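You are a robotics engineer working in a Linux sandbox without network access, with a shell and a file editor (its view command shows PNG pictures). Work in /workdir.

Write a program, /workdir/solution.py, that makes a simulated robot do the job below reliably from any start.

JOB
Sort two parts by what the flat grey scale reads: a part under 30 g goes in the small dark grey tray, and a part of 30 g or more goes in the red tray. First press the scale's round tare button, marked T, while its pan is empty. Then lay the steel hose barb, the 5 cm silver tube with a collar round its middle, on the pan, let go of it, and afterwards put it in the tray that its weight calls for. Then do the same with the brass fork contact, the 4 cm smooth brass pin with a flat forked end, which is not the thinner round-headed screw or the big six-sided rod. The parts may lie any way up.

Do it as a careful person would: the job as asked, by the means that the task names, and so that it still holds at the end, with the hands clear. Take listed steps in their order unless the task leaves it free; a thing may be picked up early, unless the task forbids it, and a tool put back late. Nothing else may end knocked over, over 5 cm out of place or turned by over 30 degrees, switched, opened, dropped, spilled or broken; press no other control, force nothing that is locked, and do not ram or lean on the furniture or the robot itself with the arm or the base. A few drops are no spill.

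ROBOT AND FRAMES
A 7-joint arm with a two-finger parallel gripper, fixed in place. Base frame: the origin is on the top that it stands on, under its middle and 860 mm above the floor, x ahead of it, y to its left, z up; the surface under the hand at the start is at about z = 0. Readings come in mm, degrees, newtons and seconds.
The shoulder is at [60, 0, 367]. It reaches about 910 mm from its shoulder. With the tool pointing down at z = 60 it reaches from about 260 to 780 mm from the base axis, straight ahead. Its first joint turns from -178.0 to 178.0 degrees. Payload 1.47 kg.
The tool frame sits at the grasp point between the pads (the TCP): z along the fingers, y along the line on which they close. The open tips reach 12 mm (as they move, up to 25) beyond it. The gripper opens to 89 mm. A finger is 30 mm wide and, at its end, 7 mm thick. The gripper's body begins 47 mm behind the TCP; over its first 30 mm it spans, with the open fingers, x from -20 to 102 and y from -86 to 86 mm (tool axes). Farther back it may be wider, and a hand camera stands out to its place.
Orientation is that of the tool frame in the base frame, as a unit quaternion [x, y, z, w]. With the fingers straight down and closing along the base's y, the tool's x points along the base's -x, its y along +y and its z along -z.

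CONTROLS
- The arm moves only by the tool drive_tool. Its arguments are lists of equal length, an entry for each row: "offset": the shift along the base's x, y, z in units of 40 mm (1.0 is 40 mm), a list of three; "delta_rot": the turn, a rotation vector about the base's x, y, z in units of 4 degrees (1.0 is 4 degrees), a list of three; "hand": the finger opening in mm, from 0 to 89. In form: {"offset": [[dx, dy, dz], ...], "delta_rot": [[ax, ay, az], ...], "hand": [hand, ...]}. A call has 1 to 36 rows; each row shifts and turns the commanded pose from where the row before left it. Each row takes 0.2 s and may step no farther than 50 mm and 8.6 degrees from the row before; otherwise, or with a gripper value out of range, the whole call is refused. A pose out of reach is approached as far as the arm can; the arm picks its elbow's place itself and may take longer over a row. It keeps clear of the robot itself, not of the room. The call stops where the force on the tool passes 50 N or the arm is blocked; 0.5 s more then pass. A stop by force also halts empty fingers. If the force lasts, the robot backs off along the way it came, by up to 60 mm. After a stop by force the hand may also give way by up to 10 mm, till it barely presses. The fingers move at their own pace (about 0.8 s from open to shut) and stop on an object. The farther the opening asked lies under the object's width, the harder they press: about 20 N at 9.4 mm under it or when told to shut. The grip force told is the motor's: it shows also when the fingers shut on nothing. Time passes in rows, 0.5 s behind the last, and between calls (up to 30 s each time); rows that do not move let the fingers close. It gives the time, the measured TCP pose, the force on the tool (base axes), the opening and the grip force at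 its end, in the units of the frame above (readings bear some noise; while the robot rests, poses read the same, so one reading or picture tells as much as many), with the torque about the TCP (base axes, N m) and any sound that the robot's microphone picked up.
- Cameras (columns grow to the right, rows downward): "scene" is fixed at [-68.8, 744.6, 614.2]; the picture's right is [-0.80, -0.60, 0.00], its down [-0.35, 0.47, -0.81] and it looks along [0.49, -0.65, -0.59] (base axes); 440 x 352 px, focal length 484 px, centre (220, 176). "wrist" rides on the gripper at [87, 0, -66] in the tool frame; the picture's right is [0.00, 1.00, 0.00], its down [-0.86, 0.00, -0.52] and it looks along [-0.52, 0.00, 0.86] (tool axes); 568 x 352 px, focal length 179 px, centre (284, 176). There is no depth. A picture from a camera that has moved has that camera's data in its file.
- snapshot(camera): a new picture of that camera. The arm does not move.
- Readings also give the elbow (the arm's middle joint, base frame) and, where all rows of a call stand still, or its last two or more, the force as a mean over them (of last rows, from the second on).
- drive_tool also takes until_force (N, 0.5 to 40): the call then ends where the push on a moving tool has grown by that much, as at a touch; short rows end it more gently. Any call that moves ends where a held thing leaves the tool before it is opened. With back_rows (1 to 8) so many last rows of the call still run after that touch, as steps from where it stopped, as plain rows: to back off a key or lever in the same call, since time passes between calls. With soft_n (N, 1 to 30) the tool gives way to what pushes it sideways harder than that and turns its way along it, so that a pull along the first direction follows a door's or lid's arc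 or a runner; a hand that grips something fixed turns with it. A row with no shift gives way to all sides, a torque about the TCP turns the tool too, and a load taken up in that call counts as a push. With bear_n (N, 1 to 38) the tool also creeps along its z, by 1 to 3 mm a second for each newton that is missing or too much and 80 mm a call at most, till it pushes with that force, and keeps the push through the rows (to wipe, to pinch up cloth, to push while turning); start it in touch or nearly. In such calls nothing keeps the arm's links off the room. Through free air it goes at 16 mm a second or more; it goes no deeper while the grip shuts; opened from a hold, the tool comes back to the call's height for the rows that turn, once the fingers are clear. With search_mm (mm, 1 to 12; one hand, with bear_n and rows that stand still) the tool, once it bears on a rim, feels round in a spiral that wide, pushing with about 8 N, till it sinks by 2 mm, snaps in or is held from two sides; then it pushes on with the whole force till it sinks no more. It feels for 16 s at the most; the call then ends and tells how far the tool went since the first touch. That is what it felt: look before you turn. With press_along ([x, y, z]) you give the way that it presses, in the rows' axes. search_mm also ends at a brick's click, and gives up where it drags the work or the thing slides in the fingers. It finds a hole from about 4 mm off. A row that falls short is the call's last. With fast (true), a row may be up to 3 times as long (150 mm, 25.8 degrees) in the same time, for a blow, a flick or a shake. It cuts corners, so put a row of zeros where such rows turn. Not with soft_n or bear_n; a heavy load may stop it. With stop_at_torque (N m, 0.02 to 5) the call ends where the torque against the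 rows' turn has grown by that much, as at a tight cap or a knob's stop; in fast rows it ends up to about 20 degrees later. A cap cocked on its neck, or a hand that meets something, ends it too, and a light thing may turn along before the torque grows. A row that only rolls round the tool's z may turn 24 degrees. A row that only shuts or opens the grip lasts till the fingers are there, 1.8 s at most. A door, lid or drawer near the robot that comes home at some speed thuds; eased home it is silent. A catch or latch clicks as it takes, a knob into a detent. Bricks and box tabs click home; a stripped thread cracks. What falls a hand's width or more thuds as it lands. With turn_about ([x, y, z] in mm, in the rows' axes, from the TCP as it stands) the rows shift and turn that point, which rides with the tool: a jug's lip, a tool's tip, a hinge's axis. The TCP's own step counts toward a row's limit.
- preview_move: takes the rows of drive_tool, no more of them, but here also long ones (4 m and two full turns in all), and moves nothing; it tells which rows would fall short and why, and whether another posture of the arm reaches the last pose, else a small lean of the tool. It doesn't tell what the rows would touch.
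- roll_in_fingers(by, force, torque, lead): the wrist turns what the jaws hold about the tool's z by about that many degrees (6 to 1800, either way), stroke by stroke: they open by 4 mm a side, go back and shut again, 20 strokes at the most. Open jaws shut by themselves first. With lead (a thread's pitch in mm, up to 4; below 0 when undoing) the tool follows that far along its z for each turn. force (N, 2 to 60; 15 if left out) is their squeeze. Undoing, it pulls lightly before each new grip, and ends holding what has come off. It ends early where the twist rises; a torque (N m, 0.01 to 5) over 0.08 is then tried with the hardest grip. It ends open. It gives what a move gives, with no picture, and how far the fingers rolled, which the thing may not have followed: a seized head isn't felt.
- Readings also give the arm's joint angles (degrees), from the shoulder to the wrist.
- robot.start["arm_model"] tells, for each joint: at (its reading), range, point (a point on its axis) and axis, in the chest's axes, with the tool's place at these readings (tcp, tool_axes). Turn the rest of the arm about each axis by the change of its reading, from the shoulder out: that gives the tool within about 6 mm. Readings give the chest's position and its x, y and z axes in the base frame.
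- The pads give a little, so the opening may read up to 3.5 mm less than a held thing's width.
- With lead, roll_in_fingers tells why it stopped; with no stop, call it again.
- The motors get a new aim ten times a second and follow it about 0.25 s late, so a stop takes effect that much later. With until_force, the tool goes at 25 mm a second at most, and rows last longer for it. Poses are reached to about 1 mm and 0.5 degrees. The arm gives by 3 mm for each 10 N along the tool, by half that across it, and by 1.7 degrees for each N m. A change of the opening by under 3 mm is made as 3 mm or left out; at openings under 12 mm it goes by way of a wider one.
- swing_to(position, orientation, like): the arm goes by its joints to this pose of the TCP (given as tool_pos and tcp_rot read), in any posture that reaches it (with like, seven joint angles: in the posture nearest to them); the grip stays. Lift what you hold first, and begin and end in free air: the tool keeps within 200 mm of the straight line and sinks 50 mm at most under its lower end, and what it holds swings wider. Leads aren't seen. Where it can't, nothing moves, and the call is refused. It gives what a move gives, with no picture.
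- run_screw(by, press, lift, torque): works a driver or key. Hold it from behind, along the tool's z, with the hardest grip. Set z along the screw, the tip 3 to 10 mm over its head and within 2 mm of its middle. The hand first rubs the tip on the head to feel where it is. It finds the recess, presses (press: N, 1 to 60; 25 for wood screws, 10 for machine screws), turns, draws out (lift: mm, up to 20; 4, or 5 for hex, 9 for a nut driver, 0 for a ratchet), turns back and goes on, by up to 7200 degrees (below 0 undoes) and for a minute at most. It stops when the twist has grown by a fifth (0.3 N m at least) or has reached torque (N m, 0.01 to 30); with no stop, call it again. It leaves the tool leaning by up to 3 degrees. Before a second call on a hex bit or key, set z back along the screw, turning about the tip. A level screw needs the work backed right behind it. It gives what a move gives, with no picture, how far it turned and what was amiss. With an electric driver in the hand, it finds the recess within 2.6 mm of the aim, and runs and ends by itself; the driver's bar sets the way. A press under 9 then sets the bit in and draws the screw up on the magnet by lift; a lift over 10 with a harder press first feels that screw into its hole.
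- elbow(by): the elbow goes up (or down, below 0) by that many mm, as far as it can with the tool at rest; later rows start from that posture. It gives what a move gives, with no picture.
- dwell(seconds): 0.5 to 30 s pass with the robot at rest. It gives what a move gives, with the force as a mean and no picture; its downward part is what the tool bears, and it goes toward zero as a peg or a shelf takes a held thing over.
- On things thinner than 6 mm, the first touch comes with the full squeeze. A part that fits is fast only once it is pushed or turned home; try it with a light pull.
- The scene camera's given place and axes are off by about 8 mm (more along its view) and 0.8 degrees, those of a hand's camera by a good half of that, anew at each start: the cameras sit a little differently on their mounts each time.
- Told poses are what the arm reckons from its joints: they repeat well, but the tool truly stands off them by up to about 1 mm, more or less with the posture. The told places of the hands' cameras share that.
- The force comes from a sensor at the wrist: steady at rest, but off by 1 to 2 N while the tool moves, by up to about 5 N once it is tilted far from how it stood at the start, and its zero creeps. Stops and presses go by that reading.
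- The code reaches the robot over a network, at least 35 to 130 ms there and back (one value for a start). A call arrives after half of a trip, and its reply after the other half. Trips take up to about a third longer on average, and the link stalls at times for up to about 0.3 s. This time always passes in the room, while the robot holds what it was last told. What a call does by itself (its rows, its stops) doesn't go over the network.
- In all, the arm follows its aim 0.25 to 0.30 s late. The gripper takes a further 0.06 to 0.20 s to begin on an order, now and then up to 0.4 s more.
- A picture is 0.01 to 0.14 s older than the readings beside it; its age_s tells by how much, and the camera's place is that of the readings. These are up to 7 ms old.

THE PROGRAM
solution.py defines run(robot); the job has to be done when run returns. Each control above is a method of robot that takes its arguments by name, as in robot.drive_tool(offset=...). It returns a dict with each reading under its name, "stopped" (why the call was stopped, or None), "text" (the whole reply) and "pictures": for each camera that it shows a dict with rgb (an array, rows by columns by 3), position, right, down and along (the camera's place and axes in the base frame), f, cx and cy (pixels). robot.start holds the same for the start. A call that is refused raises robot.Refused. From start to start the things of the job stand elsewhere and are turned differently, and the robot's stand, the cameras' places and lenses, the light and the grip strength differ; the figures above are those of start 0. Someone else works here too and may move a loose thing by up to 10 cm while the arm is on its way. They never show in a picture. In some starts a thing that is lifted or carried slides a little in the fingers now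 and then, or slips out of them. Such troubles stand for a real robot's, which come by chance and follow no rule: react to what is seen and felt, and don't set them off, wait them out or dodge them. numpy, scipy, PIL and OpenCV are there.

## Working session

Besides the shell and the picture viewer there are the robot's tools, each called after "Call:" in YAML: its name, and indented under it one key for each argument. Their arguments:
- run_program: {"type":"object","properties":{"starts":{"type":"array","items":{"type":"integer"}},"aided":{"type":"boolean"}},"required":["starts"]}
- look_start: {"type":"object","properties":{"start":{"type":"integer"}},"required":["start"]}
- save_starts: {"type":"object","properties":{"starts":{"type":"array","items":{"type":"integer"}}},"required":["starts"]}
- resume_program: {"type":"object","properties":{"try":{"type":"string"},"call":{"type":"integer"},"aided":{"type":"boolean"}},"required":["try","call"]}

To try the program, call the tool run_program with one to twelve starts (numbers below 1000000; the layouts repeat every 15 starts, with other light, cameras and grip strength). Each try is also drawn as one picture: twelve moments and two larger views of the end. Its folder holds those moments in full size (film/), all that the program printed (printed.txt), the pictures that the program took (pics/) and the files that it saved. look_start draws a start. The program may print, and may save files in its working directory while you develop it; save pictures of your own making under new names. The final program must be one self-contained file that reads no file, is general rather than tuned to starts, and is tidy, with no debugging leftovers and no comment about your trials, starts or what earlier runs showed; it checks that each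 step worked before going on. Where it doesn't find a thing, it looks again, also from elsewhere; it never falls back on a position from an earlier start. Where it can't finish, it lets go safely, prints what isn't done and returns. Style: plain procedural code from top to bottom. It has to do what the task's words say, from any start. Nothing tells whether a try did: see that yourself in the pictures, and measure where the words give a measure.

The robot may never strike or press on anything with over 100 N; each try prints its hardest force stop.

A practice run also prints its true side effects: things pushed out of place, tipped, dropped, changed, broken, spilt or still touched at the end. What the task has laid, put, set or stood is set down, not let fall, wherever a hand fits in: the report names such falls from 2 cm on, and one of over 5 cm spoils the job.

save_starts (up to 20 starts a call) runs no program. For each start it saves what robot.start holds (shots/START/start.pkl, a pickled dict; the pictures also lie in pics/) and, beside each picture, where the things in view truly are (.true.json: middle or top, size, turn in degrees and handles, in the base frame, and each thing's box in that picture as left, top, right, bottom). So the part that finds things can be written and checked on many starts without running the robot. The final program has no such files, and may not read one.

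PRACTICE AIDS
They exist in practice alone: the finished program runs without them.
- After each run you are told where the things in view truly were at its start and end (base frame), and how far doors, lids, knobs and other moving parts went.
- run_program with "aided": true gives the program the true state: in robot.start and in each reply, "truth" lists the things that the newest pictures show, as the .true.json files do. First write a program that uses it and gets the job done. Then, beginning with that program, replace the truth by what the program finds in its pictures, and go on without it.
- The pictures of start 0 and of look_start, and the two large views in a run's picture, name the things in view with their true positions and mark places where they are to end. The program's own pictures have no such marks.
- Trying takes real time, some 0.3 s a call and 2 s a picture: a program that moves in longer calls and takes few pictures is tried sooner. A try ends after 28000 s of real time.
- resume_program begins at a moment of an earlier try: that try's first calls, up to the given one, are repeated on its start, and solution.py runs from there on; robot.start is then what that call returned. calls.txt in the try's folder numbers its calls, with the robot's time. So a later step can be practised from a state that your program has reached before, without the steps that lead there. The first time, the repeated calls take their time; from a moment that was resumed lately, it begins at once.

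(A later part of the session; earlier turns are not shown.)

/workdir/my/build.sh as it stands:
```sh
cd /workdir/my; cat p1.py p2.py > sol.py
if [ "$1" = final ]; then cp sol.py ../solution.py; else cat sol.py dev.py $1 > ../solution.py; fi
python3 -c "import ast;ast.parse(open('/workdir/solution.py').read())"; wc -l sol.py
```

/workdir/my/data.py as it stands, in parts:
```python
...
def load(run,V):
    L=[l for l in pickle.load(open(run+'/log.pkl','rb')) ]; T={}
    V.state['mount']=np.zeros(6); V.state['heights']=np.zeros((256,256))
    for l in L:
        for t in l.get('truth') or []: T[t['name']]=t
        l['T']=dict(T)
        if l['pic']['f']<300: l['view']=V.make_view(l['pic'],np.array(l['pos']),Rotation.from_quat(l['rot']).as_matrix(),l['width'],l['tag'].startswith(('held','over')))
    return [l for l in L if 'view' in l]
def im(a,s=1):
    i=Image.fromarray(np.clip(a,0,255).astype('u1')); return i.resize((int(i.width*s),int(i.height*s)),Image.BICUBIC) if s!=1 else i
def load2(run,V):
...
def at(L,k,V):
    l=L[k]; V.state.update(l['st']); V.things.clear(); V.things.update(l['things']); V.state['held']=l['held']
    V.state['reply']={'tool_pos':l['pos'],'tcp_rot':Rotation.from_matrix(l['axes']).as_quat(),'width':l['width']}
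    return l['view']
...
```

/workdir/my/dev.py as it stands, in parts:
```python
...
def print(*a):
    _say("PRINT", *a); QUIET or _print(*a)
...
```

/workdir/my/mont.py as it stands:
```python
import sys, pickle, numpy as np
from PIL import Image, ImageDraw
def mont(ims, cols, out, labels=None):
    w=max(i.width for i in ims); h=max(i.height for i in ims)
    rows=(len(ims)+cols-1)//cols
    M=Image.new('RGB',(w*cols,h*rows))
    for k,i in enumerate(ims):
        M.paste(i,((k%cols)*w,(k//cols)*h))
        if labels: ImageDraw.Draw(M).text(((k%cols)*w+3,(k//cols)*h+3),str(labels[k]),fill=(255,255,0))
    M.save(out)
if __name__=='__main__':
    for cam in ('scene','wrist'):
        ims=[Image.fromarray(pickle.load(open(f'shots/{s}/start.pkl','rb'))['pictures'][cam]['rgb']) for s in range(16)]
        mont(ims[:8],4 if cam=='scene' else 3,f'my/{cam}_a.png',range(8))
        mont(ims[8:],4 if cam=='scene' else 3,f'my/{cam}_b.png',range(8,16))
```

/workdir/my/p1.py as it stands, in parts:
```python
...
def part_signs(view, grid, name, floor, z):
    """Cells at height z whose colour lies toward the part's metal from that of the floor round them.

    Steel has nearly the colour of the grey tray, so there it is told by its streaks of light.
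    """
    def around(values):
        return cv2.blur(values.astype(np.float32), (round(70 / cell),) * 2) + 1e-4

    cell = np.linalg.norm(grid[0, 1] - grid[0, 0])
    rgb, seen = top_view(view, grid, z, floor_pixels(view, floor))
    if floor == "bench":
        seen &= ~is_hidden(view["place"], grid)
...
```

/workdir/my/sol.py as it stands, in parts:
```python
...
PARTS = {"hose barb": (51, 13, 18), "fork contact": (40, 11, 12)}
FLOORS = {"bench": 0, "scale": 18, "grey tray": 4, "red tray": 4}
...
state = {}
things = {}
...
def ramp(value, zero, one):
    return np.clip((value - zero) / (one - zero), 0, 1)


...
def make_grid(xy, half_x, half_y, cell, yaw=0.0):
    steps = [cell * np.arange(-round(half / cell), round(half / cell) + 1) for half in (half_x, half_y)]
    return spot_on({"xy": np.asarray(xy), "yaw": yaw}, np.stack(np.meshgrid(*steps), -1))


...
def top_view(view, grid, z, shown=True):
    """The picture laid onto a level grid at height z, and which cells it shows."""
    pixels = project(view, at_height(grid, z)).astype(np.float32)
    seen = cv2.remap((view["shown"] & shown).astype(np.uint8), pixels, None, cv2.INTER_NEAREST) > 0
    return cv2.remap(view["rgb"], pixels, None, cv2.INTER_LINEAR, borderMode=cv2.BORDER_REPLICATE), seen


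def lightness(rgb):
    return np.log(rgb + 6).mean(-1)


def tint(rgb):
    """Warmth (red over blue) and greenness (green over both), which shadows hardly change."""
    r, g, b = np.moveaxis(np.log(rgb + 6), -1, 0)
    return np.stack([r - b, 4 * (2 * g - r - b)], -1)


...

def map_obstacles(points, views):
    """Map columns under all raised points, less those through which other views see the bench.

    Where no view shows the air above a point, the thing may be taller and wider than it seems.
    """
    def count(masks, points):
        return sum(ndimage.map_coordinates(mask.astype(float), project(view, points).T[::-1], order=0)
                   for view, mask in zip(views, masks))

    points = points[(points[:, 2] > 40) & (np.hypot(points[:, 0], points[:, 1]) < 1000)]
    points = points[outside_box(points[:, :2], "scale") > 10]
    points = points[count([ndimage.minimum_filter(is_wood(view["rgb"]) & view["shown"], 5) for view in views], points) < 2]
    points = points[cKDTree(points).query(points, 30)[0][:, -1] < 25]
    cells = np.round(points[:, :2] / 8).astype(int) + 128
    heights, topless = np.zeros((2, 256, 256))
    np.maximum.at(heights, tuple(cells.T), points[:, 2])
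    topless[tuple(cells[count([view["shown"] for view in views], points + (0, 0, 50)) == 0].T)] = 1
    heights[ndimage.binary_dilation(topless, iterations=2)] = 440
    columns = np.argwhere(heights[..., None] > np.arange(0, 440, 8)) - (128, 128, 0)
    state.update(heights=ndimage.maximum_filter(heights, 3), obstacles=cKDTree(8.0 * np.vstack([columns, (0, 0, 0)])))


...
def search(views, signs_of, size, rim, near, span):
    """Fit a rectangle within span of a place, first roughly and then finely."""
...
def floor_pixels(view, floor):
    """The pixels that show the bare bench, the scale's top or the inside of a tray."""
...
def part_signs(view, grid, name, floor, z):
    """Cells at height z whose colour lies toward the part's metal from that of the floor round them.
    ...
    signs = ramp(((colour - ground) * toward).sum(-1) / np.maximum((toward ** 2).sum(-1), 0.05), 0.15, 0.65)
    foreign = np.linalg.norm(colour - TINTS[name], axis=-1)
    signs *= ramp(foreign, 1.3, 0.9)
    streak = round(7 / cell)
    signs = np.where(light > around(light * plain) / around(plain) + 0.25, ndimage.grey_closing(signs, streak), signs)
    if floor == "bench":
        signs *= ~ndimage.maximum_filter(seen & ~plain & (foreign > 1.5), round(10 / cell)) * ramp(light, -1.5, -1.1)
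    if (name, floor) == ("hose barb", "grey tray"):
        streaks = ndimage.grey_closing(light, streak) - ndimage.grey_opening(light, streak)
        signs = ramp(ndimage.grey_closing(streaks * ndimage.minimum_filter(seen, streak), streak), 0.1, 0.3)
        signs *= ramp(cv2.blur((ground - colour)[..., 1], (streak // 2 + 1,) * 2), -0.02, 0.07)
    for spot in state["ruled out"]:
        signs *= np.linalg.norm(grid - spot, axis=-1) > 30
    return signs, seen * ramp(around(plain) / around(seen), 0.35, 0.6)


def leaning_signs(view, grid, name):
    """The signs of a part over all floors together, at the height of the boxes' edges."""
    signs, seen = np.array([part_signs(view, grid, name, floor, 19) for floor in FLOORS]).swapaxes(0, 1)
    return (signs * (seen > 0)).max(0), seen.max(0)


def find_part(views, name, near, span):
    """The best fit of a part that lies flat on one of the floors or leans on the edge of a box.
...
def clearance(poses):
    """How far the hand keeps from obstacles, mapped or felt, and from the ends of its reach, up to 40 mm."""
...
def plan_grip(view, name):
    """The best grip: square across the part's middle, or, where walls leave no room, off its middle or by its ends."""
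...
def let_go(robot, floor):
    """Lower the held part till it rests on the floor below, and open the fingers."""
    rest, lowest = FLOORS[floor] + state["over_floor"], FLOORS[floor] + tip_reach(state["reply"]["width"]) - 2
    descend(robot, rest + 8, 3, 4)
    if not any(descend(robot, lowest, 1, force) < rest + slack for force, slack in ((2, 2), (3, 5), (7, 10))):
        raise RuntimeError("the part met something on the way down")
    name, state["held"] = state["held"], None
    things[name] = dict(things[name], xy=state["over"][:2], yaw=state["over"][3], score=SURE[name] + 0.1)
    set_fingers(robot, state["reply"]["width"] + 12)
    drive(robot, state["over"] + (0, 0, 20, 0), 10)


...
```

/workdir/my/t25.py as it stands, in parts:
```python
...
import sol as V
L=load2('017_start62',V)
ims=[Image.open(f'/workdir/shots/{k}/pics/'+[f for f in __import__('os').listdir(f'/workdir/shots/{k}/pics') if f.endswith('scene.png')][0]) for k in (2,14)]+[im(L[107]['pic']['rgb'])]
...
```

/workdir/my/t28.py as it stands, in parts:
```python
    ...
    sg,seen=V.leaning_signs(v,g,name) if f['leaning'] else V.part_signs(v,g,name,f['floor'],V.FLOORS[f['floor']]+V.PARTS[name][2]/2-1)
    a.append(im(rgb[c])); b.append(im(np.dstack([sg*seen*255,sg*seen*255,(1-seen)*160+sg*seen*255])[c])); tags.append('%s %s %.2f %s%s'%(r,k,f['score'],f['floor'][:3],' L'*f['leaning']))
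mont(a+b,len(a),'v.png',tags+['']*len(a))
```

Call:
run_program:
  starts: [65,78,86]
  aided: true

```text
start 65: the program ran to its end; ended at 378 s after 263 calls; force stops 0; side effects: none; picture: runs/020_start65/film.png
truly, at the start (base frame, mm): parts scale tare button middle [310.0, 446.0, 19.0], slid to -0.0 (shut 0.0, open 2.0); steel hose barb middle [322.0, 251.0, 9.0], turned -135.0 degrees; parts scale pan top [423.0, 412.0, 18.0], turned -135.0 degrees; count tray top [436.0, 128.0, 4.0], turned -159.0 degrees; brass fork contact middle [587.0, 361.0, 6.0], turned -135.0 degrees; reject tray top [597.0, 204.0, 4.0], turned -103.0 degrees; heat dial of the dryer middle [427.0, 1.0, 155.0], turned to -90.0 degrees (shut -90.0, open 90.0); power switch of the dryer middle [532.0, 97.0, 150.0], turned to 9.0 degrees (shut 9.0, open -9.0); start key of the dryer middle [386.0, -54.0, 152.0], slid to -0.0 (shut 0.0, open 2.0); parts dryer middle [540.0, -66.0, 103.0], turned -135.0 degrees; drawer of the parts dryer middle [479.0, -6.0, 59.0], slid to 0.0 (shut 0.0, open 160.0); threaded brass nipple middle [591.0, -154.0, 411.0], turned -139.0 degrees; grey counting tray middle [436.0, 128.0, 9.0], turned -159.0 degrees; bottom third small parts cabinet drawer middle [619.0, -178.0, 419.0], slid to 0.0 (shut 0.0, open 125.0); bottom left small parts cabinet drawer middle [756.0, -41.0, 419.0], slid to 0.0 (shut 0.0, open 125.0); bottom right small parts cabinet drawer middle [550.0, -247.0, 419.0], slid to 0.0 (shut 0.0, open 125.0)
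truly, at the end (base frame, mm): parts scale tare button middle [310.0, 446.0, 19.0], slid to -0.0 (shut 0.0, open 2.0); steel hose barb middle [456.0, 145.0, 18.0], turned 2.0 degrees; parts scale pan top [423.0, 412.0, 18.0], turned -135.0 degrees; count tray top [437.0, 128.0, 4.0], turned -160.0 degrees; brass fork contact middle [577.0, 193.0, 10.0], turned 178.0 degrees; reject tray top [597.0, 204.0, 4.0], turned -103.0 degrees; power switch of the dryer middle [532.0, 97.0, 150.0], turned to 9.0 degrees (shut 9.0, open -9.0); parts scale middle [410.0, 424.0, 9.0], turned -135.0 degrees; heat dial of the dryer middle [427.0, 1.0, 155.0], turned to -90.0 degrees (shut -90.0, open 90.0); grey counting tray middle [437.0, 128.0, 9.0], turned -160.0 degrees; vice jaw middle [148.0, 347.0, 70.0], slid to 0.0 (shut 0.0, open 80.0); red tray for rejects middle [597.0, 204.0, 11.0], turned -103.0 degrees; threaded nickel sleeve middle [610.0, 171.0, 12.0], turned -83.0 degrees; start key of the dryer middle [386.0, -54.0, 152.0], slid to -0.0 (shut 0.0, open 2.0); drawer of the parts dryer middle [479.0, -6.0, 59.0], slid to 0.0 (shut 0.0, open 160.0); pen middle [684.0, 342.0, 5.0], turned -131.0 degrees
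truly, parts that move: parts scale tare button slides from 0 (shut) to 2 (open) mm: -0 at the start, -0 to 1.4 on the way, -0 at the end; heat dial of the dryer turns from -90 (shut) to 90 (open) degrees: -90 at the start, -90 to -90 on the way, -90 at the end; power switch of the dryer turns from 9 (shut) to -9 (open) degrees: 9 at the start, 9 to 9 on the way, 9 at the end; start key of the dryer slides from 0 (shut) to 2 (open) mm: -0 at the start, -0 to -0 on the way, -0 at the end; drawer of the parts dryer slides from 0 (shut) to 160 (open) mm: 0 at the start, 0 to 0 on the way, 0 at the end; bottom third small parts cabinet drawer slides from 0 (shut) to 125 (open) mm: 0 at the start, 0 to 0 on the way, 0 at the end; bottom left small parts cabinet drawer slides from 0 (shut) to 125 (open) mm: 0 at the start, 0 to 0 on the way, 0 at the end; bottom right small parts cabinet drawer slides from 0 (shut) to 125 (open) mm: 0 at the start, 0 to 0 on the way, 0 at the end
time 377.9 pictures 61

start 78: the program ran to its end; ended at 665 s after 461 calls; force stops 0; side effects: none; picture: runs/020_start78/film.png
truly, at the start (base frame, mm): parts scale tare button middle [346.0, 482.0, 19.0], slid to -0.0 (shut 0.0, open 2.0); steel hose barb middle [357.0, 286.0, 9.0], turned -135.0 degrees; parts scale pan top [458.0, 447.0, 18.0], turned -135.0 degrees; count tray top [618.0, 205.0, 4.0], turned 135.0 degrees; brass fork contact middle [622.0, 396.0, 6.0], turned -135.0 degrees; reject tray top [429.0, 197.0, 4.0], turned -24.0 degrees; vice jaw middle [183.0, 382.0, 70.0], slid to 0.0 (shut 0.0, open 80.0); parts scale middle [445.0, 460.0, 9.0], turned -135.0 degrees; red tray for rejects middle [429.0, 197.0, 11.0], turned -24.0 degrees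; threaded nickel sleeve middle [465.0, 203.0, 12.0], turned -4.0 degrees; power switch of the dryer middle [567.0, 133.0, 150.0], turned to 9.0 degrees (shut 9.0, open -9.0); vice screw bar middle [131.0, 435.0, 46.0], turned to 0.0 degrees (shut 0.0, open 200.0); heat dial of the dryer middle [462.0, 37.0, 155.0], turned to -90.0 degrees (shut -90.0, open 90.0); grey counting tray middle [618.0, 205.0, 9.0], turned 135.0 degrees; drawer of the parts dryer middle [515.0, 30.0, 59.0], slid to 0.0 (shut 0.0, open 160.0); pen middle [719.0, 377.0, 5.0], turned -131.0 degrees
truly, at the end (base frame, mm): parts scale tare button middle [346.0, 482.0, 19.0], slid to -0.0 (shut 0.0, open 2.0); steel hose barb middle [623.0, 206.0, 13.0], turned -14.0 degrees; parts scale pan top [458.0, 447.0, 18.0], turned -135.0 degrees; count tray top [626.0, 198.0, 4.0], turned 131.0 degrees; brass fork contact middle [417.0, 199.0, 10.0], turned 69.0 degrees; reject tray top [428.0, 195.0, 4.0], turned -24.0 degrees; power switch of the dryer middle [567.0, 133.0, 150.0], turned to 9.0 degrees (shut 9.0, open -9.0); vice jaw middle [183.0, 382.0, 70.0], slid to 0.0 (shut 0.0, open 80.0); red tray for rejects middle [428.0, 195.0, 11.0], turned -24.0 degrees; threaded nickel sleeve middle [464.0, 202.0, 12.0], turned -4.0 degrees; parts scale middle [445.0, 460.0, 9.0], turned -135.0 degrees; heat dial of the dryer middle [462.0, 37.0, 155.0], turned to -90.0 degrees (shut -90.0, open 90.0); start key of the dryer middle [422.0, -19.0, 152.0], slid to -0.0 (shut 0.0, open 2.0); vice screw bar middle [131.0, 435.0, 46.0], turned to 0.0 degrees (shut 0.0, open 200.0); drawer of the parts dryer middle [515.0, 30.0, 59.0], slid to 0.0 (shut 0.0, open 160.0); grey counting tray middle [626.0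, 198.0, 9.0], turned 131.0 degrees
truly, parts that move: parts scale tare button slides from 0 (shut) to 2 (open) mm: -0 at the start, -0 to 1.3 on the way, -0 at the end; vice jaw slides from 0 (shut) to 80 (open) mm: 0 at the start, 0 to 0 on the way, 0 at the end; power switch of the dryer turns from 9 (shut) to -9 (open) degrees: 9 at the start, 9 to 9 on the way, 9 at the end; vice screw bar turns from 0 (shut) to 200 (open) degrees: 0 at the start, 0 to 0 on the way, 0 at the end; heat dial of the dryer turns from -90 (shut) to 90 (open) degrees: -90 at the start, -90 to -90 on the way, -90 at the end; drawer of the parts dryer slides from 0 (shut) to 160 (open) mm: 0 at the start, 0 to 0 on the way, 0 at the end; start key of the dryer slides from 0 (shut) to 2 (open) mm: -0 at the start, -0 to -0 on the way, -0 at the end; ram of the tester slides from 0 (shut) to 76 (open) mm: -0 at the start, -0 to -0 on the way, -0 at the end
time 665.4 pictures 93

start 86: the program ran to its end; ended at 766 s after 562 calls; force stops 0; side effects: none; picture: runs/020_start86/film.png
truly, at the start (base frame, mm): parts scale tare button middle [310.0, 446.0, 19.0], slid to -0.0 (shut 0.0, open 2.0); steel hose barb middle [322.0, 251.0, 9.0], turned -135.0 degrees; parts scale pan top [423.0, 412.0, 18.0], turned -135.0 degrees; count tray top [468.0, 214.0, 4.0], turned -45.0 degrees; brass fork contact middle [587.0, 361.0, 6.0], turned -135.0 degrees; reject tray top [610.0, 183.0, 4.0], turned -136.0 degrees; vice jaw middle [148.0, 347.0, 70.0], slid to 0.0 (shut 0.0, open 80.0); vice screw bar middle [95.0, 400.0, 46.0], turned to 0.0 degrees (shut 0.0, open 200.0); parts scale middle [410.0, 424.0, 9.0], turned -135.0 degrees
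truly, at the end (base frame, mm): parts scale tare button middle [310.0, 446.0, 19.0], slid to -0.0 (shut 0.0, open 2.0); steel hose barb middle [474.0, 211.0, 13.0], turned 45.0 degrees; parts scale pan top [423.0, 412.0, 18.0], turned -135.0 degrees; count tray top [469.0, 213.0, 4.0], turned -45.0 degrees; brass fork contact middle [590.0, 156.0, 10.0], turned -148.0 degrees; reject tray top [609.0, 185.0, 4.0], turned -137.0 degrees; power switch of the dryer middle [532.0, 97.0, 150.0], turned to 9.0 degrees (shut 9.0, open -9.0); grey counting tray middle [469.0, 213.0, 9.0], turned -45.0 degrees; parts scale middle [410.0, 424.0, 9.0], turned -135.0 degrees; heat dial of the dryer middle [427.0, 1.0, 155.0], turned to -90.0 degrees (shut -90.0, open 90.0); vice jaw middle [148.0, 347.0, 70.0], slid to 0.0 (shut 0.0, open 80.0); red tray for rejects middle [609.0, 185.0, 11.0], turned -137.0 degrees; start key of the dryer middle [386.0, -54.0, 152.0], slid to -0.0 (shut 0.0, open 2.0); zero key of the tester middle [770.0, 228.0, 217.0], slid to -0.0 (shut 0.0, open 2.0); threaded nickel sleeve middle [608.0, 139.0, 12.0], turned -117.0 degrees; drawer of the parts dryer middle [479.0, -6.0, 59.0], slid to 0.0 (shut 0.0, open 160.0)
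truly, parts that move: parts scale tare button slides from 0 (shut) to 2 (open) mm: -0 at the start, -0 to 1.4 on the way, -0 at the end; vice jaw slides from 0 (shut) to 80 (open) mm: 0 at the start, 0 to 0 on the way, 0 at the end; vice screw bar turns from 0 (shut) to 200 (open) degrees: 0 at the start, 0 to 0 on the way, 0 at the end; power switch of the dryer turns from 9 (shut) to -9 (open) degrees: 9 at the start, 9 to 9 on the way, 9 at the end; heat dial of the dryer turns from -90 (shut) to 90 (open) degrees: -90 at the start, -90 to -90 on the way, -90 at the end; start key of the dryer slides from 0 (shut) to 2 (open) mm: -0 at the start, -0 to -0 on the way, -0 at the end; zero key of the tester slides from 0 (shut) to 2 (open) mm: -0 at the start, -0 to -0 on the way, -0 at the end; drawer of the parts dryer slides from 0 (shut) to 160 (open) mm: 0 at the start, 0 to 0 on the way, 0 at the end
time 766.0 pictures 129
```

```bash
cd /workdir/my; python3 tr3.py '020*'
```

```text
020_start65 
DROP grey 11 13 [464. 185.] Th([493,204,9],21,97) #23 0.77 497,206/103b #24 0.78 496,206/102b #26 0.66 496,204/107b GRIP [496 204 27 107] open 40 w 18 cost 6 sq  #27 0.75 496,205/103b 
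DROP grey -2 38 [462. 172.] Th([456,145,18],2,109) #28 0.17 422,233/36b #29 0.09 458,136/102g #30 0.42 459,139/86g #31 0.35 462,306/45b #32 0.10 459,147/88g #33 0.09 458,135/99g #45 0.30 231,228/0b #46 0.17 448,256/91b #47 0.11 394,104/108b #48 0.34 457,140/94g #49 0.22 457,141/112g #50 0.11 456,145/98g #51 0.12 462,139/52g GAVE UP the hose barb was not found The hose barb lies in the None. 
DROP red 0 -49 [567. 235.] Tf([577,193,10],178,90) #59 0.74 578,193/90r #60 0.69 578,195/85r The fork contact lies in the red tray.
020_start78 
DROP grey 9 -46 [581. 242.] Th([603,287,9],1,97) #23 0.66 605,289/87b #24 0.77 605,288/90b #26 0.57 603,288/90b GRIP [603 288 27 90] open 40 w 18 cost 7 sq  #27 0.76 604,289/90b 
DROP grey 8 -51 [585. 242.] Th([554,370,9],-147,97) #28 0.32 568,361/115b #29 0.46 690,342/45b #30 0.74 554,372/121b #31 0.65 556,371/124b #33 0.55 558,371/118b GRIP [558 371 27 -62] open 40 w 18 cost 0 sq  #34 0.25 566,362/104b !the hose barb doesn't show where it was. #35 0.50 560,370/117b #36 0.71 554,370/130b #38 0.71 554,371/129b GRIP [554 371 27 129] open 40 w 18 cost 5 sq  
DROP scale 7 21 [556. 404.] Th([567,400,17],74,68) #39 0.63 572,400/166b #40 0.79 571,399/171b #42 0.77 570,399/170b GRIP [578 397 27 -10] open 31 w 18 cost 36  #43 0.30 617,398/66b !the hose barb doesn't show where it was. #44 0.55 571,400/169b #46 0.53 573,401/165b #47 0.78 570,399/171b GRIP [587 396 27 -9] open 40 w 18 cost 41  Th([441,431,27],136,97) #49 0.77 444,433/45s #50 0.80 443,432/43s GRIP [443 432 45 43] open 40 w 18 cost 6 sq  #51 0.80 443,432/45s 
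DROP grey 10 56 [593. 254.] Th([512,309,9],-162,97) #52 0.22 492,198/147bL #53 0.37 667,166/45b #54 0.80 513,311/103b #55 0.66 514,312/104b GRIP [514 312 27 -76] open 40 w 18 cost 1 sq  #56 0.39 513,310/102b Th([623,206,13],-14,97) #59 0.54 625,207/66g The hose barb lies in the grey tray. 
DROP red 2 35 [446. 241.] Tf([476,263,6],-130,90) #67 0.63 480,262/143b #68 0.66 479,262/140b #70 0.69 479,262/140b GRIP [479 262 27 140] open 34 w 12 cost 0 sq  #71 0.58 481,262/138b 
DROP red 5 48 [446. 241.] Tf([454,262,7],-42,89) #72 0.42 457,264/42b #73 0.58 460,267/51b #75 0.58 458,265/50b GRIP [458 265 27 50] open 34 w 12 cost 8 sq  #76 0.55 455,264/39b 
DROP scale 4 -36 [394. 388.] Tf([343,372,7],-76,89) #77 0.47 344,372/17b #78 0.73 343,372/18b GRIP [343 372 27 18] open 34 w 12 cost 7 sq  #79 0.66 347,374/14b 
DROP red 0 53 [421. 245.] Tf([429,258,6],65,90) #80 0.35 437,258/154b #81 0.59 430,260/158b #82 0.45 431,259/158b #84 0.54 430,260/158b GRIP [432 265 26 68] open 62 w 40 cost 75  #85 0.59 430,260/166b Tf([454,443,24],44,90) #87 0.68 458,442/136s #88 0.81 457,442/133s GRIP [457 442 45 133] open 34 w 12 cost 1 sq  #89 0.82 457,442/132s Tf([417,199,10],69,90) #92 0.63 418,201/59r The fork contact lies in the red tray.
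020_start86 
DROP grey 5 -57 [430. 246.] Th([428,256,18],78,64) #23 0.56 424,262/119b #24 0.55 424,264/128b #25 0.51 425,264/131b #26 0.40 423,261/117b #27 0.50 423,263/123b #28 0.53 424,264/127b #40 0.45 425,262/130b #41 0.48 424,260/119b #42 0.52 424,263/126b #43 0.50 425,264/130b #44 0.40 423,261/116b #45 0.58 432,254/128bL #46 0.53 424,263/128b #46 0.33 250,238/42b #47 0.53 424,263/128b #48 0.60 430,254/130bL #51 0.25 457,304/45b #52 0.44 423,261/118b #53 0.49 424,264/130b #54 0.60 430,254/126bL GRIP [430 254 27 -54] open 40 w 18 cost 2  #55 0.15 413,192/173b !the hose barb doesn't show where it was. #56 0.29 459,306/45b #57 0.46 430,256/118bL #58 0.47 424,264/130b #59 0.50 429,255/129bL #60 0.50 465,313/45b #61 0.46 422,262/115b #73 0.47 425,262/128b #74 0.45 424,261/119b #75 0.53 424,263/125b #76 0.48 425,264/130b #77 0.42 423,261/116b #78 0.48 424,263/124b #79 0.54 431,253/131bL #79 0.30 249,237/38b #80 0.55 424,263/126b #83 0.62 430,256/129bL GRIP [430 256 27 129] open 40 w 18 cost 0  Th([418,409,27],-51,97) #85 0.74 420,411/45s GRIP [420 411 45 45] open 40 w 18 cost 0 sq  #86 0.73 419,411/45s 
DROP grey 8 -38 [449. 272.] Th([459,277,9],-67,97) #87 0.73 461,278/18b #88 0.79 461,278/18b #91 0.79 461,278/19b GRIP [461 278 24 109] open 73 w 51 cost 62  #92 0.76 461,278/15b Th([419,413,27],-131,97) #94 0.79 420,413/132s #95 0.79 420,412/135s GRIP [420 412 45 135] open 40 w 18 cost 1 sq  #96 0.72 423,409/135s 
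DROP scale 3 24 [408. 301.] Th([401,287,17],-31,67) #97 0.62 399,282/53b #98 0.58 399,282/53b #100 0.58 399,282/54b GRIP [399 282 27 54] open 40 w 18 cost 6 sq  #101 0.62 396,281/59b 
DROP grey 10 -42 [437. 261.] Th([418,258,9],118,97) #102 0.77 418,258/36b #103 0.79 417,257/40b #106 0.78 417,258/36b GRIP [417 258 24 132] open 75 w 53 cost 83  #107 0.76 417,258/40b !the fingers met something on the way down  #108 0.80 417,257/38b #111 0.79 417,257/38b GRIP [421 254 24 140] open 76 w 54 cost 93  #112 0.77 417,257/42b Th([428,420,27],25,97) #114 0.77 429,421/118s #115 0.72 428,422/115s GRIP [428 422 45 115] open 40 w 18 cost 2 sq  #116 0.71 428,422/118s Th([474,211,13],45,97) #119 0.70 474,212/135g The hose barb lies in the grey tray. 
DROP red -2 41 [569. 198.] Tf([590,156,10],-148,90) #127 0.70 591,153/124r #128 0.61 589,156/123r The fork contact lies in the red tray.
```

```bash
cd /workdir/my; cat > t29.py <<'E'
from data import *
import sol as V
# run:ks:name:floor:x:y
a=[];b=[];tags=[]
for s in sys.argv[1:]:
    r,ks,name,fl,x,y=s.split(':'); L=load2(r.replace('_','_start'),V); name={'f':'fork contact','h':'hose barb'}[name]
    fl={'b':'bench','s':'scale','g':'grey tray','r':'red tray','l':None}[fl]
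    for k in ks.split(','):
        v=at(L,int(k),V); near=np.array([float(x),float(y)])
        f=V.find_part([v],name,near,25); g=V.make_grid(near,120,120,1); c=np.s_[60:-60,60:-60]
        z=V.FLOORS[fl]+V.PARTS[name][2]/2-1 if fl else 19
        rgb,sh=V.top_view(v,V.make_grid(near,60,60,0.62),z); rgb[~sh]*=0.5
        sg,seen=V.part_signs(v,g,name,fl,z) if fl else V.leaning_signs(v,g,name)
        a.append(im(rgb*1.3)); b.append(im(np.dstack([sg*seen*255,sg*seen*255,(1-seen)*160+sg*seen*255])[c],1.61)); tags.append('%s %s %.2f %s%s'%(r,k,f['score'],f['floor'][:3],' L'*f['leaning']))
n=7; I=[];T=[]
for i in range(0,len(a),n):
    pad=[im(np.zeros((5,5,3)))]*(n-len(a[i:i+n])); I+=a[i:i+n]+pad+b[i:i+n]+pad; T+=tags[i:i+n]+['']*(2*n-len(a[i:i+n]))
mont(I,n,'v.png',T)
E
python3 t29.py 020_65:28,29,30,32,33,48,49:h:g:445:135 020_86:23,24,26,27,44,45,55:h:l:430:254
```

```text
(no output)
```

View /workdir/my/v.png

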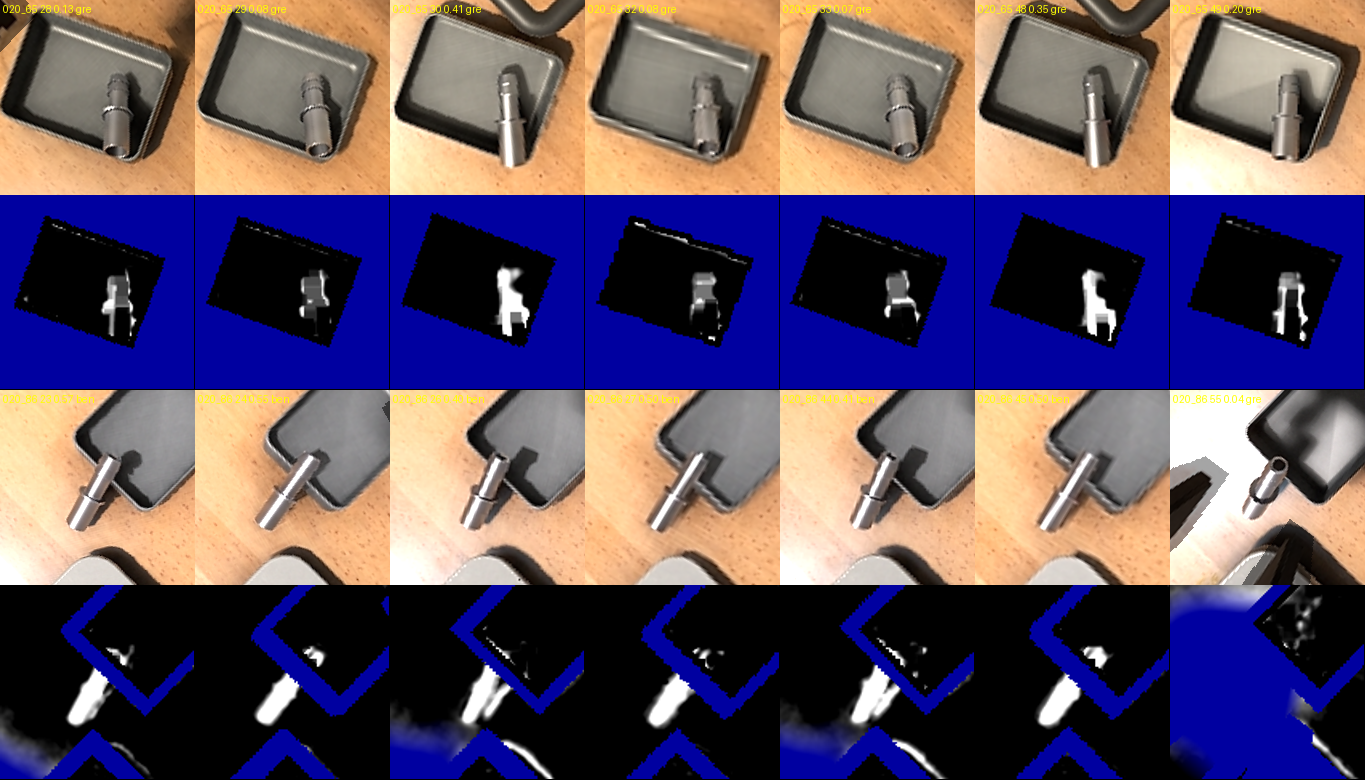

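```bash
cd /workdir/my; cat > t30.py <<'E'
# collect views of the grey tray with and without the barb
from data import *
import sol as V, re
D=[]
for f in sorted(glob.glob('/workdir/runs/0[12]*/trace.txt')):
    run=f.split('/')[-2]
    if run[:3] in('010','015'): continue
    k=0; pos={}; neg=[]
    for l in open(f):
        if ' picture ' in l: k=int(l.split()[-1])
        m=re.search(r"FIND_PART \['hose barb'\] (\S+) \[(.*?)\] (\S+) grey tray",l)
        if m and float(m[1])>0.4: pos[k]=(np.array(m[2].split(),float),float(m[3]))
        if "FIND_BOX ['grey tray']" in l and k>13: neg.append(k)
    if run=='020_start65': pos={k:(np.array([457.,143]),92) for k in (28,29,30,31,32,33,46,47,48,49,50,51)}; neg=[]
    if run=='020_start86': neg=[]
    L=load2(run,V)
    for k in list(pos)+[k for k in neg if L[k]['held']][:2]:
        D.append(dict(run=run,k=k,view=L[k]['view'],st=L[k]['st'],things=L[k]['things'],truth=pos.get(k)))
pickle.dump(D,open('grey.pkl','wb')); print(len(D),sum(d['truth'] is not None for d in D))
E
python3 t30.py; cat > t31.py <<'E'
from data import *
import sol as V, cv2
D=pickle.load(open('grey.pkl','rb')); P=[d for d in D if d['truth']]; N=[d for d in D if not d['truth']]
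sel=P[:36:5]+[d for d in P if d['run']=='020_start65'][:2]+N[2::14]
rows=[[],[],[],[]];tags=[]
for d in sel[:14]:
    V.state.update(d['st']); V.things.update(d['things']); t=V.things['grey tray']
    g=V.make_grid(t['xy'],36,46,0.72,t['yaw']+90); rgb,seen=V.top_view(d['view'],g,12,V.floor_pixels(d['view'],'grey tray'))
    b=cv2.GaussianBlur(rgb,(0,0),2); c=V.tint(b); c-=np.median(c[seen],0); l=V.lightness(b); l-=np.median(l[seen])
    rows[0].append(im(rgb*1.3)); tags.append(d['run'][-2:]+':%d'%d['k'])
    for r,x in zip(rows[1:],(c[...,0]*500,-c[...,1]*500,l*150)): r.append(im(np.dstack([128+x*seen]*3)))
mont(sum(rows,[]),len(tags),'v.png',tags+['']*len(tags)*3)
E
python3 t31.py
```

```text
106 46
```

View /workdir/my/v.png

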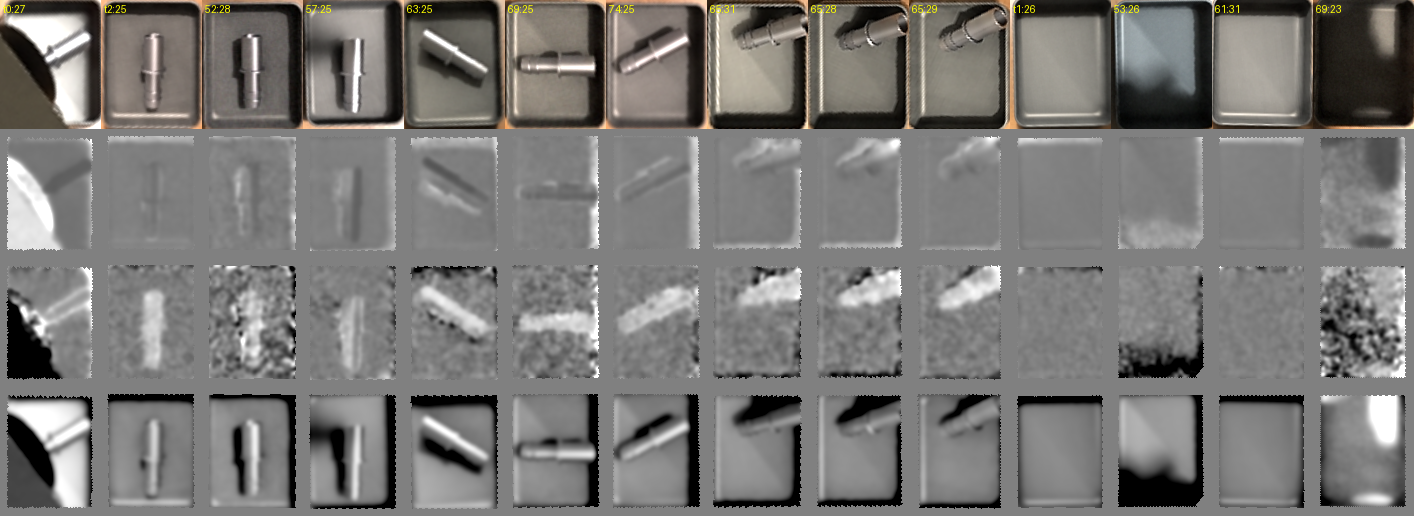

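```bash
cd /workdir/my; cat > t32.py <<'E'
from data import *
import sol as V, cv2, inspect
D=pickle.load(open('grey.pkl','rb'))
src=inspect.getsource(V.part_signs); a=src.index('        streaks = '); b=src.index('    for spot in state')
S='ndimage.grey_closing((ndimage.grey_closing(light, streak) - ndimage.grey_opening(light, streak)) * ndimage.minimum_filter(seen, streak), streak)'
G='cv2.blur((ground - colour)[..., 1], (streak // 2 + 1,) * 2)'
VAR={'old':f'ramp({S},.1,.3)*ramp({G},-.02,.07)',
 'g.02-.09':f'ramp({G},.02,.09)','g.03-.12':f'ramp({G},.03,.12)','g0-.07':f'ramp({G},0,.07)',
 'sum':f'ramp({G}+0.05*ramp({S},.1,.3),.04,.11)',
 'sum2':f'ramp({G}+0.07*ramp({S},.1,.3),.05,.13)',
 'max':f'np.maximum(ramp({S},.1,.3)*ramp({G},-.02,.07),ramp({G},.05,.13))',
}
V.state['ruled out']=[]
for n,e in VAR.items():
    exec(src[:a]+'        signs = '+e+'\n'+src[b:],V.__dict__); P=[];Ln=[];N=[];err=[]
    for d in D:
        V.state.update(d['st']); V.things.update(d['things']); t=V.things['grey tray']
        f=V.search([d['view']],lambda v,g:V.part_signs(v,g,'hose barb','grey tray',12),V.PARTS['hose barb'],6,t['xy'],45)
        if d['truth'] is None: N.append(f['score'])
        else:
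            e=np.linalg.norm(f['xy']-d['truth'][0]); (Ln if d['run']=='020_start65' else P).append(f['score'] if e<12 else 0); err.append(e)
    print(n,'pos',np.sort(P)[:5],'med %.2f'%np.median(P),'lean',np.sort(Ln),'neg',np.sort(N)[-4:])
E
python3 t32.py
```

```text
old pos [0.   0.   0.48 0.51 0.52] med 0.66 lean [0.09 0.09 0.09 0.1  0.11 0.12 0.13 0.15 0.16 0.22 0.34 0.42] neg [0.09 0.12 0.12 0.23]
g.02-.09 pos [0.   0.   0.47 0.47 0.5 ] med 0.69 lean [0.5  0.54 0.56 0.6  0.62 0.63 0.64 0.65 0.67 0.69 0.7  0.72] neg [0.43 0.43 0.47 0.6 ]
g.03-.12 pos [0.   0.   0.   0.37 0.38] med 0.65 lean [0.44 0.47 0.49 0.54 0.57 0.57 0.57 0.57 0.6  0.62 0.66 0.68] neg [0.29 0.32 0.33 0.47]
g0-.07 pos [0.   0.   0.   0.51 0.56] med 0.69 lean [0.54 0.55 0.59 0.61 0.62 0.62 0.64 0.67 0.68 0.68 0.7  0.71] neg [0.45 0.49 0.53 0.61]
sum pos [0.   0.   0.58 0.61 0.64] med 0.73 lean [0.51 0.56 0.6  0.61 0.61 0.62 0.64 0.66 0.67 0.68 0.68 0.69] neg [0.3  0.34 0.34 0.56]
sum2 pos [0.   0.   0.6  0.6  0.64] med 0.73 lean [0.45 0.54 0.56 0.57 0.57 0.6  0.62 0.63 0.64 0.65 0.66 0.66] neg [0.22 0.26 0.27 0.48]
max pos [0.   0.   0.54 0.57 0.57] med 0.71 lean [0.43 0.51 0.51 0.51 0.52 0.53 0.54 0.58 0.6  0.61 0.62 0.63] neg [0.26 0.27 0.27 0.42]
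```

```bash
cd /workdir/my; python3 - <<'E'
s=open('p1.py').read()
a=s.index('        streaks = '); b=s.index('    for spot in state')
s=s[:a]+'''        streaks = (ndimage.grey_closing(light, streak) - ndimage.grey_opening(light, streak)) * ndimage.minimum_filter(seen, streak)
        pinker = cv2.blur((ground - colour)[..., 1], (streak // 2 + 1,) * 2)
        signs = ramp(pinker + 0.07 * ramp(ndimage.grey_closing(streaks, streak), 0.1, 0.3), 0.05, 0.13)
'''+s[b:]
s=s.replace("Steel has nearly the colour of the grey tray, so there it is told by its streaks of light.","Steel is only a little pinker than the grey tray, so there its streaks of light count as well.")
open('p1.py','w').write(s)
E
sh build.sh drops.py; python3 t29.py 020_65:28,29,30,32,33,48,49:h:g:445:135 020_86:23,24,26,27,44,45:h:l:430:254 019_65:26:h:l:395:123
```

```text
912 sol.py
```

View /workdir/my/v.png

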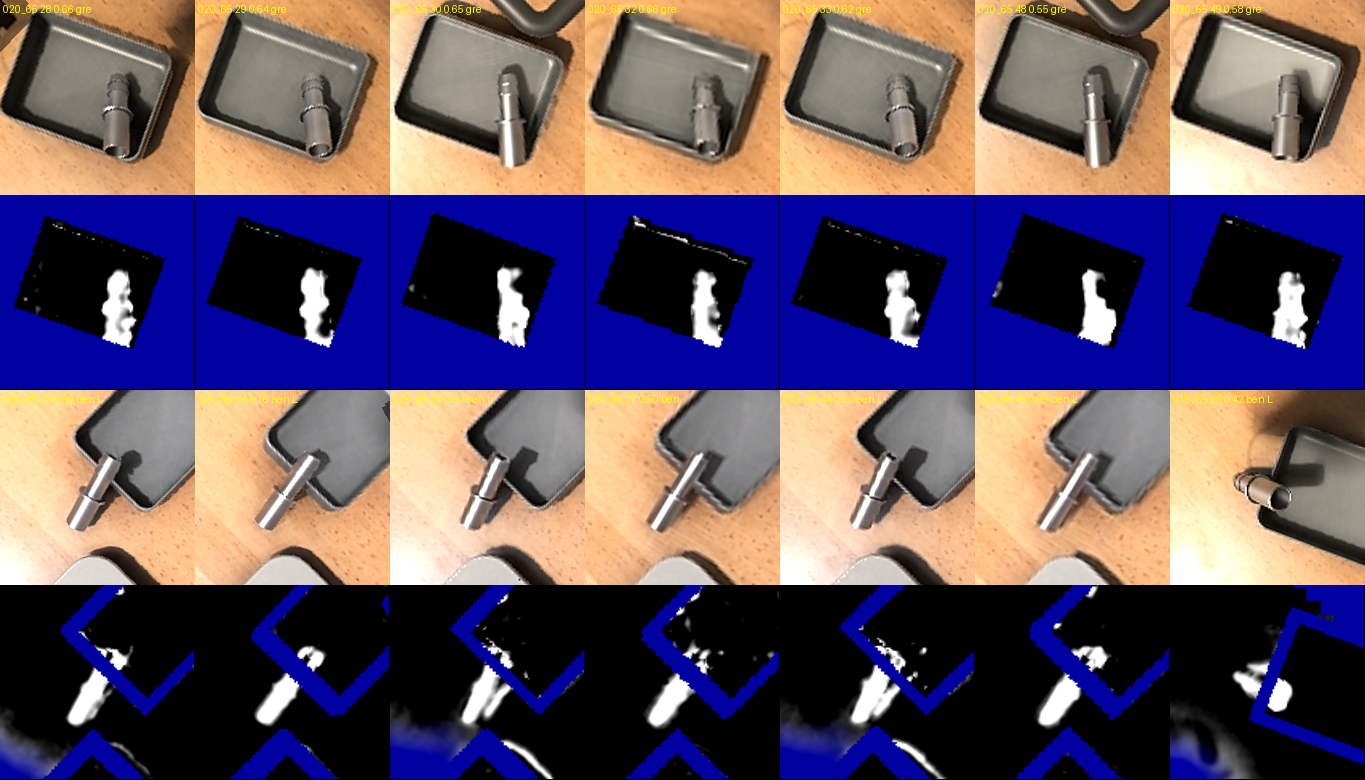

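```bash
cd /workdir/my; python3 - <<'E'
s=open('p2.py').read()
s=s.replace('''        raise RuntimeError("the part met something on the way down")''','''        state["grip"]["square"] = False
        raise RuntimeError("the part met something on the way down")''')
open('p2.py','w').write(s)
E
sh build.sh drops.py; cat > t33.py <<'E'
from data import *
import sol as V
L=load2('017_start62',V)
for k in (18,19,20,21,22,23):
    v=at(L,k,V); f=V.find_part([v],'hose barb',np.array([322.,251]),130)
    V.things['hose barb']=f; g=V.plan_grip(v,'hose barb')
    print(k,'%.2f'%f['score'],f['xy'].round(),f['yaw'],'grip',g['pose'].round(),'open %.0f cost %.0f clear %.0f hover %.0f'%(g['opening'],g['cost'],V.clearance(g['pose'])[0],V.clearance(g['pose']+(0,0,55,0))[0]))
ims=[]
for r in ('017_start62','018_start61','019_start66'):
    L=load2(r,V); at(L,13,V); c=V.things['hose barb']['xy']+(-60,40)
    g=V.make_grid(c,130,130,0.6); sh=[V.top_view(L[j]['view'],g,0) for j in (1,4,7,10)]
    base=np.nan_to_num(np.nanmedian(np.array([np.where(s[...,None],r,np.nan) for r,s in sh]),0)); I=np.ascontiguousarray(base.astype('u1'))
    top={}
    for x,y,z in V.state['obstacles'].data.tolist(): top[x,y]=max(z,top.get((x,y),0))
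    import cv2
    for (x,y),z in top.items():
        p=((np.array([x,y])-g[0,0])/0.6).astype(int); cv2.putText(I,'%d'%(z/10),(int(p[0])-4,int(p[1])+3),0,0.3,(255,255,0))
    ims.append(im(I))
mont(ims,3,'v.png',['']*3)
E
python3 t33.py 2>&1 | grep -v Warn
```

```text
913 sol.py
18 0.62 [270. 273.] 45 grip [278. 265.  24. -45.] open 73 cost 246 clear -1 hover 12
19 0.65 [274. 275.] 45 grip [282. 267.  24. -45.] open 73 cost 240 clear 0 hover 14
20 0.37 [277. 282.] 47 grip [289. 294.  27.  47.] open 40 cost 196 clear -1 hover 6
21 0.36 [289. 269.] 50 grip [297. 262.  24. -40.] open 73 cost 120 clear 18 hover 30
22 0.58 [275. 274.] 45 grip [283. 266.  24. -45.] open 73 cost 227 clear 1 hover 15
23 0.61 [276. 276.] 45 grip [284. 268.  24. -45.] open 73 cost 233 clear 1 hover 15
```

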